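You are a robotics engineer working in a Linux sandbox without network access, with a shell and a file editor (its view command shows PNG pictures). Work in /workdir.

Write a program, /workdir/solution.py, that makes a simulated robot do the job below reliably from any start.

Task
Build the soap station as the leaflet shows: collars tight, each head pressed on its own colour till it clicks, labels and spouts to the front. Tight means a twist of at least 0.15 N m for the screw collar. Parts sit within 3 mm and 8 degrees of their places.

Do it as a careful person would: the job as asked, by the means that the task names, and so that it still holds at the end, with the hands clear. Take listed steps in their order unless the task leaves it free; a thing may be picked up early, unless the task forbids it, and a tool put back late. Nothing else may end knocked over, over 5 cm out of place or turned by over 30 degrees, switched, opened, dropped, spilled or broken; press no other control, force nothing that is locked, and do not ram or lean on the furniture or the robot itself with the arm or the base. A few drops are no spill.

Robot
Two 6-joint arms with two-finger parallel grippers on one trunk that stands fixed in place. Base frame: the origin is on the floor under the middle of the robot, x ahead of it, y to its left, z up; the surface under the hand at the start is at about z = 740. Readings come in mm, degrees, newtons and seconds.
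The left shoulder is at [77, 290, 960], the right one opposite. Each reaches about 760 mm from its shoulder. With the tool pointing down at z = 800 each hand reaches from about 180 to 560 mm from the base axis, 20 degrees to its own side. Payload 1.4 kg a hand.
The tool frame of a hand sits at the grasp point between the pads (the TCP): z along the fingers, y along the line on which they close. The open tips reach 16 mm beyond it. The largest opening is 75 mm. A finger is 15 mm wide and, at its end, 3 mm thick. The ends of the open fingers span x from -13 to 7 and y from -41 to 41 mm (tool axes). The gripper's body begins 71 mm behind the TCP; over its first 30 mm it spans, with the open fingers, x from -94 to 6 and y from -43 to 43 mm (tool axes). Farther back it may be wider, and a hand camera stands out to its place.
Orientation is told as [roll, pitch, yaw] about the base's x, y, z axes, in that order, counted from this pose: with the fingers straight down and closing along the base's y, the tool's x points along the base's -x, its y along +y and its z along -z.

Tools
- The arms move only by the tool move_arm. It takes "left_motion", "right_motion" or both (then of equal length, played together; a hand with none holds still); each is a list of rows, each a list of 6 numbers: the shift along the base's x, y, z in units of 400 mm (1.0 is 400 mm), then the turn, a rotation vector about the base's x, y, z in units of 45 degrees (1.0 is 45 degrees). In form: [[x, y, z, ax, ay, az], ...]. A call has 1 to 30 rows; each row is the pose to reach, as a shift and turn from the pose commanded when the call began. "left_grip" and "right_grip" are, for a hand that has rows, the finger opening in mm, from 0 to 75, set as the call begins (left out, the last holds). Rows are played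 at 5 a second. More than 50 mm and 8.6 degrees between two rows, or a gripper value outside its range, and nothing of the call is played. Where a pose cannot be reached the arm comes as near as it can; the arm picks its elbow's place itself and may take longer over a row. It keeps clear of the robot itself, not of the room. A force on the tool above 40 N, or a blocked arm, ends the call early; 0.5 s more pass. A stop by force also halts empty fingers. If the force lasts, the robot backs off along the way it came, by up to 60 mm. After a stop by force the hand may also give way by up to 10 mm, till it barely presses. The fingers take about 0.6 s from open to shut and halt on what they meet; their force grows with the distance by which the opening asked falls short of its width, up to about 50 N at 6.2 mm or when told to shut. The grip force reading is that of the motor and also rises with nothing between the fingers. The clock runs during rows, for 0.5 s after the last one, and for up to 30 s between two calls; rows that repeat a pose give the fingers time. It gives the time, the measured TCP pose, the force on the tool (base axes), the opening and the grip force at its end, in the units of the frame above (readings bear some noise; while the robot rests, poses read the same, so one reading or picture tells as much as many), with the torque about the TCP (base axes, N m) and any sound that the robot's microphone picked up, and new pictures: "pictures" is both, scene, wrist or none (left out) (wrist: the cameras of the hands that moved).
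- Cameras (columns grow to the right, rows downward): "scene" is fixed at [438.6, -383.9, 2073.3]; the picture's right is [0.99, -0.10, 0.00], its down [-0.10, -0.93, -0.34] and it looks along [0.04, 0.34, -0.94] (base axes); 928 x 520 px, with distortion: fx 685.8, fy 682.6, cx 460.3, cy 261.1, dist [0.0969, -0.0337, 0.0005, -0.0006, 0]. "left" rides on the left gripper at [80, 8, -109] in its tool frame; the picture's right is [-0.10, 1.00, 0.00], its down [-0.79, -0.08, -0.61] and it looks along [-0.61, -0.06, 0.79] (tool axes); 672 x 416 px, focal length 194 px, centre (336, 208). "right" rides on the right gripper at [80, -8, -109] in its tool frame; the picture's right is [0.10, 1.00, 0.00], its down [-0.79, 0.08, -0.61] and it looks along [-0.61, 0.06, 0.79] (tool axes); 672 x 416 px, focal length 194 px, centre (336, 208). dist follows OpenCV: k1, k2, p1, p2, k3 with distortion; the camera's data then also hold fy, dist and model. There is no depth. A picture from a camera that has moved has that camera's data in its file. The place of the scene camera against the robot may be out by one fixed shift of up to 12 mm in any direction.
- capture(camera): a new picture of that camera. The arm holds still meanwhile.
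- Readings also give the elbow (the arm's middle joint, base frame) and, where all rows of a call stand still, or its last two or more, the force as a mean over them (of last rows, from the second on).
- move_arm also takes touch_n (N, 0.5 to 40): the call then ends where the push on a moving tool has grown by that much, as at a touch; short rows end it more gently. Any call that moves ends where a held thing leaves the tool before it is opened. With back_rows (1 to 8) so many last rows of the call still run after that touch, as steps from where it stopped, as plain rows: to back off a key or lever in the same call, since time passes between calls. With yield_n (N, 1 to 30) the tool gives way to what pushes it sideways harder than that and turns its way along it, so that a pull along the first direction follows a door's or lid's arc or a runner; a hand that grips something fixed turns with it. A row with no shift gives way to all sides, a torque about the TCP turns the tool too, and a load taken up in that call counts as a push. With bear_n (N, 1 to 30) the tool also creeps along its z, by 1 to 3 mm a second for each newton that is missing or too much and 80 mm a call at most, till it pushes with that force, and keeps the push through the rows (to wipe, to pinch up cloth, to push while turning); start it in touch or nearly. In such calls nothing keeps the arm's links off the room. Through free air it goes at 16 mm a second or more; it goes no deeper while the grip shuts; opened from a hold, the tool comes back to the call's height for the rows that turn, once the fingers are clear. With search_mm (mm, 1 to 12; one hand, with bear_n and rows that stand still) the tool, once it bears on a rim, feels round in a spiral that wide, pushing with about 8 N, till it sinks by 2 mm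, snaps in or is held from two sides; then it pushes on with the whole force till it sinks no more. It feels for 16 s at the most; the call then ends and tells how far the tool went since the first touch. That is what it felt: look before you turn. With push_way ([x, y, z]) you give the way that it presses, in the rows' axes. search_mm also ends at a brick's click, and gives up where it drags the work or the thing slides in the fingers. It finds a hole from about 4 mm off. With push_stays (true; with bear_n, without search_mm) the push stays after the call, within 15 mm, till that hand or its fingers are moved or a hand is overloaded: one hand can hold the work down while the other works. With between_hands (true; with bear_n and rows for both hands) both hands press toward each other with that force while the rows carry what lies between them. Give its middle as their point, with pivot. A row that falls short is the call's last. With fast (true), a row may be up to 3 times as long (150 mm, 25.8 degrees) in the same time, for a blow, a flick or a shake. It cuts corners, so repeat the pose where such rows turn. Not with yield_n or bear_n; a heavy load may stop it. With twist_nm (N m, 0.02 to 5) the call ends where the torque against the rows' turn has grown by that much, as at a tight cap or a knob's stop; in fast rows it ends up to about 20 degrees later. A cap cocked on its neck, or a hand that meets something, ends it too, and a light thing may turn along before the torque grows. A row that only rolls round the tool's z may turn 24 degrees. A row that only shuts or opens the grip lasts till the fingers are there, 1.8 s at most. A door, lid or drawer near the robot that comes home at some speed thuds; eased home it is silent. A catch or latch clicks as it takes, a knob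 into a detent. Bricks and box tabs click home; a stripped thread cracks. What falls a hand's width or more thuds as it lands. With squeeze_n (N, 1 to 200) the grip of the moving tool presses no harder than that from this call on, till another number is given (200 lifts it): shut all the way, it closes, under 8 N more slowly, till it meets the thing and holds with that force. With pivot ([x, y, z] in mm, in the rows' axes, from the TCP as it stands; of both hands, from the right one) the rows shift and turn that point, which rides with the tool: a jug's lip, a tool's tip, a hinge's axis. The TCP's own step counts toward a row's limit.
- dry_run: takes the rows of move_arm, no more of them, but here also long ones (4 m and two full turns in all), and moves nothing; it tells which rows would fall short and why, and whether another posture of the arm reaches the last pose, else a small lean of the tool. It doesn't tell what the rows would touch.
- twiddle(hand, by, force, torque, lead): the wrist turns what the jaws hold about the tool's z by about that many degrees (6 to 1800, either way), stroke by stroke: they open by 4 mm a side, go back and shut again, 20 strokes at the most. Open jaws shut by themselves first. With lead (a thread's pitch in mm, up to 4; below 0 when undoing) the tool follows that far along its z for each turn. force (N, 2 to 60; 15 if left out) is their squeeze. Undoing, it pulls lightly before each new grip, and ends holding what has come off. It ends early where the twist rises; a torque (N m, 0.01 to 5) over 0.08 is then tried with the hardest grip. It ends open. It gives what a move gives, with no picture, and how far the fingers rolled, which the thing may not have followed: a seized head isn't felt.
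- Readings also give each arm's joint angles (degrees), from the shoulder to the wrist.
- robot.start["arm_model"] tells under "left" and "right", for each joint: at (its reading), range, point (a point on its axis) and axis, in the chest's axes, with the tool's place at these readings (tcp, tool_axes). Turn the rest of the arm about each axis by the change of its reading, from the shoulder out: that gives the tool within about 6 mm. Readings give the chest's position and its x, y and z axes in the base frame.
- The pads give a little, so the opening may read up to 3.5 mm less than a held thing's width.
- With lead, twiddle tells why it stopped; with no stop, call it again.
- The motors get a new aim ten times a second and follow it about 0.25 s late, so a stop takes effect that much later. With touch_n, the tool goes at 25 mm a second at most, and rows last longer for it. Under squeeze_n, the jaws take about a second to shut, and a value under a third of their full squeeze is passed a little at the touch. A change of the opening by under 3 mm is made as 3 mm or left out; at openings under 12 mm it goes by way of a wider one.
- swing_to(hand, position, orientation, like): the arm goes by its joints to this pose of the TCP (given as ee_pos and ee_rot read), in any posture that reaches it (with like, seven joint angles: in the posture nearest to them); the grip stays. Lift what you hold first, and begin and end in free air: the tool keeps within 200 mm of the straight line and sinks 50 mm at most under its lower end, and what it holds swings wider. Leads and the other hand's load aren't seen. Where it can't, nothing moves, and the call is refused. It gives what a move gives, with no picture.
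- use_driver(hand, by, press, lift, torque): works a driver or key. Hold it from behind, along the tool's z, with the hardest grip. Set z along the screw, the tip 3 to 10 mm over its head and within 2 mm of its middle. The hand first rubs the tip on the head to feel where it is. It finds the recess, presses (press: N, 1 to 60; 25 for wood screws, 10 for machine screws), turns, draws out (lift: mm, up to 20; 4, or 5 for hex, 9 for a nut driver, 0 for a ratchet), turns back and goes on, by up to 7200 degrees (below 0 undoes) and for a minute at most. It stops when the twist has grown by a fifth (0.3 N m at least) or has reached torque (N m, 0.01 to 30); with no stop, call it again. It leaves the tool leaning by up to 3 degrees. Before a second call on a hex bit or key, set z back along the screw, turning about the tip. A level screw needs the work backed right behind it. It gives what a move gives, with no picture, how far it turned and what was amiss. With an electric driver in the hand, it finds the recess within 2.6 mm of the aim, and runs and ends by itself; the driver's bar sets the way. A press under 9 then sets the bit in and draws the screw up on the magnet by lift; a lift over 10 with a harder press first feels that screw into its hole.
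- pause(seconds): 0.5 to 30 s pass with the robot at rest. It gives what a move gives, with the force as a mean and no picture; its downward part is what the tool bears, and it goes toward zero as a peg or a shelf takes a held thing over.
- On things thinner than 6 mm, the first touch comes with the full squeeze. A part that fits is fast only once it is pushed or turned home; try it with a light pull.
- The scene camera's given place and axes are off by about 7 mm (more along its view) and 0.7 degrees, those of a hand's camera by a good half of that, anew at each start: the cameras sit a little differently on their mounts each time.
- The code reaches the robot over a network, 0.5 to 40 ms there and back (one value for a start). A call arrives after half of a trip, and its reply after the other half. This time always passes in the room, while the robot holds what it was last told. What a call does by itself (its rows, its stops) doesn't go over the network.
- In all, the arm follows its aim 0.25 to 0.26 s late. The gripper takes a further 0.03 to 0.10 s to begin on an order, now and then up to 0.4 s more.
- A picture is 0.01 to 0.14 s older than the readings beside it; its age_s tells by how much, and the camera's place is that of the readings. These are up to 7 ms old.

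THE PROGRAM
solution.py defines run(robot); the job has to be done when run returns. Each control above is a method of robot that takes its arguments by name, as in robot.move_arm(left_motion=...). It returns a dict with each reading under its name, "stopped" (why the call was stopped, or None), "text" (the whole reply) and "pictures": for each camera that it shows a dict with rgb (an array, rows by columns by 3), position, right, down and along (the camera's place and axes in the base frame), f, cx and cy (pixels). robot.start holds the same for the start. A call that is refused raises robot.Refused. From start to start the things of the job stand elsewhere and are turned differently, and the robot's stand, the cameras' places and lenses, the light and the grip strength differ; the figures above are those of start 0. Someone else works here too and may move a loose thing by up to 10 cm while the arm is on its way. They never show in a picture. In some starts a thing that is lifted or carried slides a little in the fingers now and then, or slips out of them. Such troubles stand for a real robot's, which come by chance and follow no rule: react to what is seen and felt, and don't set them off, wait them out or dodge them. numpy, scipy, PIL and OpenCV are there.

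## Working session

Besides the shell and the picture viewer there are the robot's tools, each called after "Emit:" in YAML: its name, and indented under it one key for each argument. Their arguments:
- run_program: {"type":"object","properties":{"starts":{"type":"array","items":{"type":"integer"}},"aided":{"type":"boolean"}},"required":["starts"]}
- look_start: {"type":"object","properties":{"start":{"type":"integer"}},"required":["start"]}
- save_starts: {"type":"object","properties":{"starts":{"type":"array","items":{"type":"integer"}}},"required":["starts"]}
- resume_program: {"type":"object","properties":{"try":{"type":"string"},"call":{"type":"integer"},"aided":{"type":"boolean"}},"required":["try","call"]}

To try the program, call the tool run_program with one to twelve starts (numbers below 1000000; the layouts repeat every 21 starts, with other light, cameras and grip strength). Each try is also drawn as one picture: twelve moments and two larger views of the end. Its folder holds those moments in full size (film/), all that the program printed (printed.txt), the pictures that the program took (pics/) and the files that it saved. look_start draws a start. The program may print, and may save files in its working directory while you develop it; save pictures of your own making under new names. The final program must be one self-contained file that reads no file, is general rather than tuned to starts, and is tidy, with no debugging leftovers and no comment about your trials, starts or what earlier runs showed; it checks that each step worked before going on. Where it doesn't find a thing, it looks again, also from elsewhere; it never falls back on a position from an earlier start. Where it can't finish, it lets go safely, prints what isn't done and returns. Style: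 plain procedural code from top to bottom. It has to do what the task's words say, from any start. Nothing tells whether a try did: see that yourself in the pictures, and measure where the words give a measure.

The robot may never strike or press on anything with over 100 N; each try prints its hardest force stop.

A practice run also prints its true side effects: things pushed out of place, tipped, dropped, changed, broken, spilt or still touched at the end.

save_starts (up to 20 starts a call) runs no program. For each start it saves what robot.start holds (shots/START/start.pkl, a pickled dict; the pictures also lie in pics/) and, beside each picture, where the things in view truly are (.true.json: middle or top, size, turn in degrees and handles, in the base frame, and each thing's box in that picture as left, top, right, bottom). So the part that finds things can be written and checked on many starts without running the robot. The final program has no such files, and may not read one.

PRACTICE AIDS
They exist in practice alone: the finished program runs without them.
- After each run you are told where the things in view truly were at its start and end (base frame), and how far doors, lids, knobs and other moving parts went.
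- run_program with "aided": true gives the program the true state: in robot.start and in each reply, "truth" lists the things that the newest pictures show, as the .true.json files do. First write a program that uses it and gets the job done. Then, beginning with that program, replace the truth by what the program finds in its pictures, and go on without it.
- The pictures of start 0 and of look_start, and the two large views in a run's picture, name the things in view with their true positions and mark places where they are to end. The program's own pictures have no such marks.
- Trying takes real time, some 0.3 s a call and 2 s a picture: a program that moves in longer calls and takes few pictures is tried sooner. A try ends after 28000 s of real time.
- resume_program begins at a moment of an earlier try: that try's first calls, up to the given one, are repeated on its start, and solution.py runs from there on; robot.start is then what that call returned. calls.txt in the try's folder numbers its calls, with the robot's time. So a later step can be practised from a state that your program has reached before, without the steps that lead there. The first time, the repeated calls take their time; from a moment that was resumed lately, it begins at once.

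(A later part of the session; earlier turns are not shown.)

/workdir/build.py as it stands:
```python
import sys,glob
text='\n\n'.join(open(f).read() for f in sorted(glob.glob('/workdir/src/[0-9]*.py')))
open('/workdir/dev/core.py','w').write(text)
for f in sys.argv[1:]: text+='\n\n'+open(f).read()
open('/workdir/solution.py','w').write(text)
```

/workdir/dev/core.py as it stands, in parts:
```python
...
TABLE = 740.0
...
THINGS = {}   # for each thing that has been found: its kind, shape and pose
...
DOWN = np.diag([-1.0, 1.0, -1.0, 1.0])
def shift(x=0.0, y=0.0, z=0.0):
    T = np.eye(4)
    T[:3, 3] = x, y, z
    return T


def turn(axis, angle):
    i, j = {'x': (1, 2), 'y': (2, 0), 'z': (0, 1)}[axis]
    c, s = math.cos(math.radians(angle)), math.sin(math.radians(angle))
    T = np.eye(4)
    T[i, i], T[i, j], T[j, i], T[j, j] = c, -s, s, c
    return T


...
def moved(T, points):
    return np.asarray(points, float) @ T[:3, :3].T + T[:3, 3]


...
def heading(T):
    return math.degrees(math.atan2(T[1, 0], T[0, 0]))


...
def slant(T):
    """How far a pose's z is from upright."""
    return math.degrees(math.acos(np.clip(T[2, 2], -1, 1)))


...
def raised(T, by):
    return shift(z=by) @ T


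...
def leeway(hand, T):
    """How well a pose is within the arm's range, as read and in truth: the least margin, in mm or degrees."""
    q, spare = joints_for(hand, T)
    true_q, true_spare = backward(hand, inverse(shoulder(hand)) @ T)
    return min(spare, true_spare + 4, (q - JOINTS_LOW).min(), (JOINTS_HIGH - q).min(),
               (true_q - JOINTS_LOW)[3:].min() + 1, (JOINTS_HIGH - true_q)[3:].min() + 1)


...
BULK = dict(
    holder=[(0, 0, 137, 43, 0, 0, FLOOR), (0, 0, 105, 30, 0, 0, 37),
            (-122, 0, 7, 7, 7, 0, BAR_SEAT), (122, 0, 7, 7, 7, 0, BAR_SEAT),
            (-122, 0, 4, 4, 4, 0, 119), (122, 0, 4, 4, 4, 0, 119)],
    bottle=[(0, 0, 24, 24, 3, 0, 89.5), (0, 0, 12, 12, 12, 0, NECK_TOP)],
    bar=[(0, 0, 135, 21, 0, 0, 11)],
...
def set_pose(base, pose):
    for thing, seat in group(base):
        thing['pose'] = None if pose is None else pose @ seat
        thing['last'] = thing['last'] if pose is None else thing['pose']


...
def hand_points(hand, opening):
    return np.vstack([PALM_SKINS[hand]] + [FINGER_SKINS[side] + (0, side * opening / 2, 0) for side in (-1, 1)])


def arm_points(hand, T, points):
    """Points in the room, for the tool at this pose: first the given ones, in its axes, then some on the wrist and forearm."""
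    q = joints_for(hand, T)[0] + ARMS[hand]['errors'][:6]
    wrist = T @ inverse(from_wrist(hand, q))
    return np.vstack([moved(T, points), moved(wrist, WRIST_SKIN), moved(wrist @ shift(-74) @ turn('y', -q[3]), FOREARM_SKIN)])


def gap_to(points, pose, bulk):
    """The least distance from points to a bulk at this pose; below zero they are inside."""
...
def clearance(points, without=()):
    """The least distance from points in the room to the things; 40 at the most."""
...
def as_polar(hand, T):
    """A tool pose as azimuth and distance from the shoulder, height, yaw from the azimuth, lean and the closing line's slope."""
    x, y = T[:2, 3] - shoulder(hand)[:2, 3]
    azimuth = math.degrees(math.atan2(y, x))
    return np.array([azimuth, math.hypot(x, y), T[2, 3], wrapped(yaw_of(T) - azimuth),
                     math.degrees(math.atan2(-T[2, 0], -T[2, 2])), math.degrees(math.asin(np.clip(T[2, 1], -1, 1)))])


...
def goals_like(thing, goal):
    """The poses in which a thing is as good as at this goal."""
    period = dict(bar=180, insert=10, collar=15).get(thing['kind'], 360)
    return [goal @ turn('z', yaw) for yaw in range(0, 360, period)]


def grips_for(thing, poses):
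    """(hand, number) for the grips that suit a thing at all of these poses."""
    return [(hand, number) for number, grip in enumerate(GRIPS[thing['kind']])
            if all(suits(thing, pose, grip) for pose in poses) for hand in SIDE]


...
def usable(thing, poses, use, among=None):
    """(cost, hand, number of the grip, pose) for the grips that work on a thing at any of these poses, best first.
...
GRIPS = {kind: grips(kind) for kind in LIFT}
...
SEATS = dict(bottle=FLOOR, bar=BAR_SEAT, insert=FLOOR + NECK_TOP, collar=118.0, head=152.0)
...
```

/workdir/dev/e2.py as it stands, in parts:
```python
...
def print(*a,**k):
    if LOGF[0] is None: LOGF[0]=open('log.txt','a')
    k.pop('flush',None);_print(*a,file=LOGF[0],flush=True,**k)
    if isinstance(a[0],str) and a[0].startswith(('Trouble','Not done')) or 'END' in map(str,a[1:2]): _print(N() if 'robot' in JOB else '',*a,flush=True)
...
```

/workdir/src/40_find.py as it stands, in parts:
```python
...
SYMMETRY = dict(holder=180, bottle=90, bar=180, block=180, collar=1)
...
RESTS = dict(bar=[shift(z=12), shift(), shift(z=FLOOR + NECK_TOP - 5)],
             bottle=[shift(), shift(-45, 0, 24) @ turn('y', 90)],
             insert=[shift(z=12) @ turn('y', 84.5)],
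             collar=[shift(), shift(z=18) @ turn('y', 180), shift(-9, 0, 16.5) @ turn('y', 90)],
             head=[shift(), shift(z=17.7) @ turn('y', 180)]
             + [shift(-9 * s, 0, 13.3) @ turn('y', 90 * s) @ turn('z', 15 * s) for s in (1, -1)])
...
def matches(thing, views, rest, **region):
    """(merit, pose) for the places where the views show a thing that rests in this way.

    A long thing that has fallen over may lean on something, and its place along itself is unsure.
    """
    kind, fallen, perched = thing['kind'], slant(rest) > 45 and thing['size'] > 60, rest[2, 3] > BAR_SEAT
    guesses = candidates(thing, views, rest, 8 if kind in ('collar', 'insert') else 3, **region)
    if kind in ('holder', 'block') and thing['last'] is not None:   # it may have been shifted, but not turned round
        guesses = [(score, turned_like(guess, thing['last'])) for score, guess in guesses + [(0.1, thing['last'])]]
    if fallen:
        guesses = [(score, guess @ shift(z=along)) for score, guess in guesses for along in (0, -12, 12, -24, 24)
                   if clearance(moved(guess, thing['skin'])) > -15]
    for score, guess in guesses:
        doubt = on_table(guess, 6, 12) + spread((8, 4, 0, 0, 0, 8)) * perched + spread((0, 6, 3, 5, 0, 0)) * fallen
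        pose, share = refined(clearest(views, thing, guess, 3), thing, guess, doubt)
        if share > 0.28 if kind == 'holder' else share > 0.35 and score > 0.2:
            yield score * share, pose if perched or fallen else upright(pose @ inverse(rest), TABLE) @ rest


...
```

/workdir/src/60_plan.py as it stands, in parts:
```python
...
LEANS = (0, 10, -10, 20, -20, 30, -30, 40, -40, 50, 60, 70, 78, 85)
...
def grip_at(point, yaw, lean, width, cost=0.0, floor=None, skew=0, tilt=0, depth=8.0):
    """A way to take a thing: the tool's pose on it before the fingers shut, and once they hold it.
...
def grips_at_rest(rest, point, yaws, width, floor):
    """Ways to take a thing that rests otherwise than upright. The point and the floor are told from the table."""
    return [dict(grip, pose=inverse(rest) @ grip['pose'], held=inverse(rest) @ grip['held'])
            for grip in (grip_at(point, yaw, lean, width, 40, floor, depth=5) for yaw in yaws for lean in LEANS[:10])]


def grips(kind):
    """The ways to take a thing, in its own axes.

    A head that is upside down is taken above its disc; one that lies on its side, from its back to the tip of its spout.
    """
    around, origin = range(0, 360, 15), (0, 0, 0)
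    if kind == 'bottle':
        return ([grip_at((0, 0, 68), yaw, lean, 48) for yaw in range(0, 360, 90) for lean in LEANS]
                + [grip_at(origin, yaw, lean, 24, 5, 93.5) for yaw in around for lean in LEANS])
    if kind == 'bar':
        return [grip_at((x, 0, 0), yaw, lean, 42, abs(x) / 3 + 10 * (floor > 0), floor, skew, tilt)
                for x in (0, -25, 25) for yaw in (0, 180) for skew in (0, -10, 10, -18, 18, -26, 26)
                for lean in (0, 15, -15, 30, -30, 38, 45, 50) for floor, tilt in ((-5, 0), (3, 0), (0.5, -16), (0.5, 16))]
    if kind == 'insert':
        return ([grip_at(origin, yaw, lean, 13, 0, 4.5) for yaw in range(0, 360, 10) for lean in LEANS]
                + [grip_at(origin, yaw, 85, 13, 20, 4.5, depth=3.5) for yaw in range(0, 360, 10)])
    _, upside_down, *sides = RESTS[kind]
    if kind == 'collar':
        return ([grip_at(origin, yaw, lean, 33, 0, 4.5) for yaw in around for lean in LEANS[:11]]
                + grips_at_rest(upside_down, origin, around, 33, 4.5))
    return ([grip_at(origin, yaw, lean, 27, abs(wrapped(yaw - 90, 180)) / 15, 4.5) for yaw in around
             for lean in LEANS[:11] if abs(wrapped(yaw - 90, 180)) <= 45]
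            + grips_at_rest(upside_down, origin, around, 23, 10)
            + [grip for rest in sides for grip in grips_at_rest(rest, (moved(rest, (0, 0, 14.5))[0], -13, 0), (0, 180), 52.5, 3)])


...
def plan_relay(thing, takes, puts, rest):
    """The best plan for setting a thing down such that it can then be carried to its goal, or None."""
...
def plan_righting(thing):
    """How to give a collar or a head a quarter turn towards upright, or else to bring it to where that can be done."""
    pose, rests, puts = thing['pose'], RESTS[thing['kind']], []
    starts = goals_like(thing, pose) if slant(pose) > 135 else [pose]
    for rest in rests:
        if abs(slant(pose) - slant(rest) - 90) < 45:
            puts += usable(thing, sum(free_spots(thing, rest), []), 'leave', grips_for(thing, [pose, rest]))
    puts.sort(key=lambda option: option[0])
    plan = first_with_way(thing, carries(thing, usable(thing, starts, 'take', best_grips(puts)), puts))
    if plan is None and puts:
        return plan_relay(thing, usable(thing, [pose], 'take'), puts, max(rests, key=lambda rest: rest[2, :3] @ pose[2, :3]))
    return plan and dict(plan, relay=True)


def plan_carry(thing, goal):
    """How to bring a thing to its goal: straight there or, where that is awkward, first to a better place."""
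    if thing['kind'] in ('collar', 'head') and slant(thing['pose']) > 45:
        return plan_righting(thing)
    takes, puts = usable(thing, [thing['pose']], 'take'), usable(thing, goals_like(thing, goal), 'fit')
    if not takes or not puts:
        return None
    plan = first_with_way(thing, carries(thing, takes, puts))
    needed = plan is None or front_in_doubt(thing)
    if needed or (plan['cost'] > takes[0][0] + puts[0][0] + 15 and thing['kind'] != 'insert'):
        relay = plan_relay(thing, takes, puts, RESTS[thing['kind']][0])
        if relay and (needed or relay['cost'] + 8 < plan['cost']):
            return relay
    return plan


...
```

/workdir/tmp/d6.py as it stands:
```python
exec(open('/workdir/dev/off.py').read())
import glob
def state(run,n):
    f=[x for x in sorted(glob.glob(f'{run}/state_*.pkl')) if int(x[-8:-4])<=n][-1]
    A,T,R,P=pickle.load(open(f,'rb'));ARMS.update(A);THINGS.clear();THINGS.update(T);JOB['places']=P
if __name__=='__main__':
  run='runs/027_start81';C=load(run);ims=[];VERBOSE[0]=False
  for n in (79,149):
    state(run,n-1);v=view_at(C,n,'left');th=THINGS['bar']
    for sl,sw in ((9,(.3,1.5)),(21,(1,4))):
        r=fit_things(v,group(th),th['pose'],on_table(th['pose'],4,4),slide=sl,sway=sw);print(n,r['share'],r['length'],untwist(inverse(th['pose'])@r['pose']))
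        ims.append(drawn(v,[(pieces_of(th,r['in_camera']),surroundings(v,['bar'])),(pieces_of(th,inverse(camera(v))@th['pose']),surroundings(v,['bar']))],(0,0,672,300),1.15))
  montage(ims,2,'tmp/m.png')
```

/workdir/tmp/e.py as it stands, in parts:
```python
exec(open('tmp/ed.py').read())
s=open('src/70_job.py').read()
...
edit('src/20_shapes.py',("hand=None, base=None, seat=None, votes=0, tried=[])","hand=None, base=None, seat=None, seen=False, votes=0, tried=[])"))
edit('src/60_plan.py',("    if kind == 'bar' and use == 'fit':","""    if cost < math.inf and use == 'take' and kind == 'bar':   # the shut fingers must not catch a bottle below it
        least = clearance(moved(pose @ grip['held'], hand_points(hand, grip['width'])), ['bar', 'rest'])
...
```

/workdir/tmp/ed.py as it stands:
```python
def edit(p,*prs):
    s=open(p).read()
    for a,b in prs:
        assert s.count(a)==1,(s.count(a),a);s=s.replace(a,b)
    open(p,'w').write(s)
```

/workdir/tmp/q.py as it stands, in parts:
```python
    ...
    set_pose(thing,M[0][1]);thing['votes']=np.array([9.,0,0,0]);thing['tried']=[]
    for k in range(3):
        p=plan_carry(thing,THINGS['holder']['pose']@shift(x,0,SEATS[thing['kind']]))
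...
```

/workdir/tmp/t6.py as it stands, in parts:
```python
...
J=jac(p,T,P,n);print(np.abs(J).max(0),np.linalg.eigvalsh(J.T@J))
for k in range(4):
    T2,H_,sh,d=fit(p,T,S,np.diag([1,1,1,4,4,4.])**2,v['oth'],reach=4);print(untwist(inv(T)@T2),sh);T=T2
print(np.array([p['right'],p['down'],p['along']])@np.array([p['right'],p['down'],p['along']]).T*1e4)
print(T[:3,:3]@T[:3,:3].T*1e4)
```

```bash
cd /workdir && python - <<'EOF'
s=open('tmp/q.py').read()
s=s[:s.index("    for k in range(3):")]+'''    print('leaflet',THINGS['leaflet']['pose'][:2,3] if 'leaflet' in THINGS else None,'leaflet' in THINGS and heading(THINGS['leaflet']['pose']))
    G=GRIPS[thing['kind']];L=lambda n:(round(slant(G[n]['held']@DOWN)),G[n]['width']);P=thing['pose']
    takes, puts = usable(thing, [P], 'take'), usable(thing, goals_like(thing, THINGS['holder']['pose']@shift(x,0,SEATS[thing['kind']])), 'fit')
    print('takes',[(round(c),h,L(n)) for c,h,n,_ in takes]);print('puts',sorted({(h,L(n)) for c,h,n,_ in puts}))
    for h,n in grips_for(thing,[P]):
        T=P@G[n]['pose'];pts=arm_points(h,T,hand_points(h,G[n]['opening']))
        if leeway(h,T)>0 and abs(T[2,1])<.09 and slant(T@DOWN)<50: print('     ',h,L(n),as_polar(h,T),'low',round(pts[:,2].min()-TABLE,1),'clear',round(clearance(pts,[name]),1),'own',round(gap_to(pts,P,BULK[thing['kind']]),1))
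'''
open('tmp/q.py','w').write(s)
EOF
python tmp/q.py | cut -c1-250
```

```text
4 21 [546.3 -30.7]
    0.146 [647.9  39.9 745.9] -93 91
    0.141 [646.6  39.4 747. ] -96 88
    0.141 [650.5  59.5 743.9] -102 83
    0.14 [644.8  29.4 747.9] -98 87
    0.135 [549.7   2.8 742.8] 62 86
3
leaflet [664. 200.] -91.99999999999999
takes []
puts [('left', (10, 13)), ('left', (20, 13)), ('left', (30, 13)), ('left', (40, 13)), ('left', (50, 13)), ('left', (60, 13)), ('left', (70, 13)), ('left', (78, 13)), ('left', (85, 13)), ('right', (10, 13)), ('right', (20, 13)), ('right', (30, 13)), (
9 21 [462.7 -28.4]
    0.314 [354.7  57.9 767.8] 116 98
    0.313 [355.2  58.4 768.2] 116 98
    0.295 [355.3  58.7 768.3] 117 98
    0.232 [370.2  36.5 770.6] -63 82
    0.226 [370.3  36.5 770.6] -63 82
1
leaflet [720. -48.] -84.00000000000003
takes [(10, 'right', (85, 48))]
puts [('left', (40, 24)), ('left', (40, 48)), ('left', (50, 24)), ('left', (50, 48)), ('left', (60, 24)), ('left', (60, 48)), ('left', (70, 24)), ('left', (78, 24)), ('left', (85, 24)), ('right', (0, 24)), ('right', (0, 48)), ('right', (10, 24)), ('r
      right (78, 48) [ 51.8 468.3 774.1  64.5 -19.8  -0.7] low 15.3 clear 37.2 own 8.0
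      right (85, 48) [ 51.7 467.9 774.4  64.7 -12.8  -0.7] low 15.8 clear 37.5 own 8.0
      right (85, 24) [ 55.3 483.2 769.8  61.1 -12.8  -0.7] low 11.4 clear 40.0 own 4.0
16 21 [ 528.8 -359. ]
    0.28 [ 521.  -334.2  748.5] 105 85
    0.181 [ 524.  -338.2  746.5] 112 81
    0.158 [ 524.1 -362.6  748.7] 106 83
    0.125 [ 768.1 -491.1  745.7] -177 84
    0.123 [ 779.2 -491.2  744.7] -176 85
3
leaflet [ 692. -268.] -91.99999999999999
takes []
puts [('left', (40, 13)), ('left', (50, 13)), ('left', (60, 13)), ('left', (70, 13)), ('left', (78, 13)), ('left', (85, 13)), ('right', (0, 13)), ('right', (10, 13)), ('right', (20, 13)), ('right', (30, 13)), ('right', (40, 13)), ('right', (50, 13)),
      right (40, 13) [  2.2 447.8 758.5 102.4 -44.8   0.1] low -5.2 clear -13.8 own 3.5
      right (50, 13) [  2.1 448.1 759.4 102.6 -34.8   0.1] low 1.4 clear -13.0 own 3.6
      right (60, 13) [  1.9 448.5 760.  102.8 -24.8   0.1] low 1.7 clear -6.3 own 3.9
      right (70, 13) [  1.6 449.  760.4 103.1 -14.8   0.1] low 2.2 clear -6.6 own 4.4
      right (78, 13) [  1.3 449.4 760.6 103.3  -6.8   0.1] low 2.8 clear -5.0 own 4.5
      right (85, 13) [  1.1 449.9 760.5 103.5   0.2   0.1] low 3.5 clear -4.9 own 4.1
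      right (40, 13) [  2.2 447.9 758.5 -77.6  44.8  -0.1] low 1.1 clear -5.4 own 3.5
      right (85, 13) [  1.1 450.  765.  103.6   0.2   0.1] low 8.0 clear -4.0 own 3.9
```

```bash
cd /workdir && python - <<'EOF'
exec(open('tmp/ed.py').read())
edit('src/40_find.py',
('''        guesses = [(score, guess @ shift(z=along)) for score, guess in guesses for along in (0, -12, 12, -24, 24)
                   if clearance(moved(guess, thing['skin'])) > -15]
''','''        guesses = [(score, raised(guess, up) @ shift(z=along)) for score, guess in guesses
                   if clearance(moved(guess, [thing['skin'].mean(0)]), ['holder', 'rest']) > 15
                   for along, up in itertools.product((0, -12, 12, -24, 24), (0, 9))]
'''))
edit('src/60_plan.py',
('''        return ([grip_at(origin, yaw, lean, 13, 0, 4.5) for yaw in range(0, 360, 10) for lean in LEANS]
                + [grip_at(origin, yaw, 85, 13, 20, 4.5, depth=3.5) for yaw in range(0, 360, 10)])
''','''        return ([grip_at(origin, yaw, lean, 13, 0, 4.5) for yaw in range(0, 360, 10) for lean in LEANS]
                + [grip_at(origin, yaw, 85, 13, 20, 4.5, depth=3.5) for yaw in range(0, 360, 10)]
                + [grip for x in (15, -11) for grip in grips_at_rest(RESTS[kind][0], (x, 0, 0), (0, 180), 13, 4)])
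'''),
('''    """How to give a collar or a head a quarter turn towards upright, or else to bring it to where that can be done."""
    pose, rests, puts = thing['pose'], RESTS[thing['kind']], []
''','''    """How to give a thing a quarter turn towards upright, or else to bring it to where that can be done."""
    pose, rests, puts = thing['pose'], RESTS[thing['kind']], []
'''),
('''        return plan_relay(thing, usable(thing, [pose], 'take'), puts, max(rests, key=lambda rest: rest[2, :3] @ pose[2, :3]))
''','''        alike = [rest @ turn('z', yaw) for rest in rests for yaw in range(0, 360, SYMMETRY.get(thing['kind'], 360))]
        return plan_relay(thing, usable(thing, [pose], 'take'), puts, max(alike, key=lambda rest: rest[2, :3] @ pose[2, :3]))
'''),
('''    if thing['kind'] in ('collar', 'head') and slant(thing['pose']) > 45:''','''    if thing['kind'] in ('bottle', 'collar', 'head') and slant(thing['pose']) > 45:'''))
s=open('tmp/q.py').read()
s=s[:s.index("    print('leaflet'")]+'''    for k in range(4):
        p=plan_carry(thing,THINGS['holder']['pose']@shift(x,0,SEATS[thing['kind']]))
        if p is None: print('   NONE');break
        print('   ',p['hand'],'relay' in p,round(p['cost']),'w',p['grip']['width'],'take',as_polar(p['hand'],p['start']@p['grip']['pose']),'put',as_polar(p['hand'],p['goal']@p['grip']['held']),'slant',round(slant(p['goal'])))
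        if 'relay' not in p: break
        set_pose(thing,p['goal'])
'''
open('tmp/q.py','w').write(s)
EOF
python build.py; python tmp/q.py | cut -c1-250
```

```text
4 21 [546.3 -30.7]
    0.161 [545.9   1.4 746.4] 66 79
    0.149 [554.9  14.3 748.3] 65 79
    0.135 [549.7   2.8 742.8] 62 86
    0.115 [559.1  15.1 739. ] 67 84
3
   NONE
9 21 [462.7 -28.4]
    0.315 [354.7  57.9 767.8] 116 98
    0.314 [354.7  57.9 767.8] 116 98
    0.313 [355.2  58.4 768.2] 116 98
    0.31 [355.1  58.4 768.2] 117 98
    0.295 [355.3  58.7 768.3] 117 98
2
    right True 19 w 48 take [ 51.7 467.9 774.4  64.7 -12.8  -0.7] put [ 35.9 478.9 772.   84.1  -5.    0. ] slant 90
    left True 4 w 48 take [-39.2 497.6 769.1 -20.8  50.    0. ] put [ -14.9  328.5  814.1 -105.1  -40.     0. ] slant 0
    left False 4 w 48 take [-14.9 328.5 814.1  74.9  40.    0. ] put [-57.6 604.8 826.1 -17.3  40.    0. ] slant 0
16 21 [ 528.8 -359. ]
    0.294 [ 518.8 -333.7  749.8] 105 85
    0.28 [ 521.  -334.2  748.5] 105 85
    0.181 [ 524.  -338.2  746.5] 112 81
    0.18 [ 519.1 -349.1  750.5] 107 84
    0.158 [ 524.1 -362.6  748.7] 106 83
5
   NONE
```

```bash
cd /workdir && ls && wc -l src/*.py
```

```text
build.py
dev
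pics
runs
shots
solution.py
src
start0
tmp
   199 src/10_poses.py
   201 src/20_shapes.py
   271 src/30_fit.py
   229 src/40_find.py
   323 src/50_motion.py
   165 src/55_survey.py
   252 src/60_plan.py
   538 src/70_job.py
  2178 total
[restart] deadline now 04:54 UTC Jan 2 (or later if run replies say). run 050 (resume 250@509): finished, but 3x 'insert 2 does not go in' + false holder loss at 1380
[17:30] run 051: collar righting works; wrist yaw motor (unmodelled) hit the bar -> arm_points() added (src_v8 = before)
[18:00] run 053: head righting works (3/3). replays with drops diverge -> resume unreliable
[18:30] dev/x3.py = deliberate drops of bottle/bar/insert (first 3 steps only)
```

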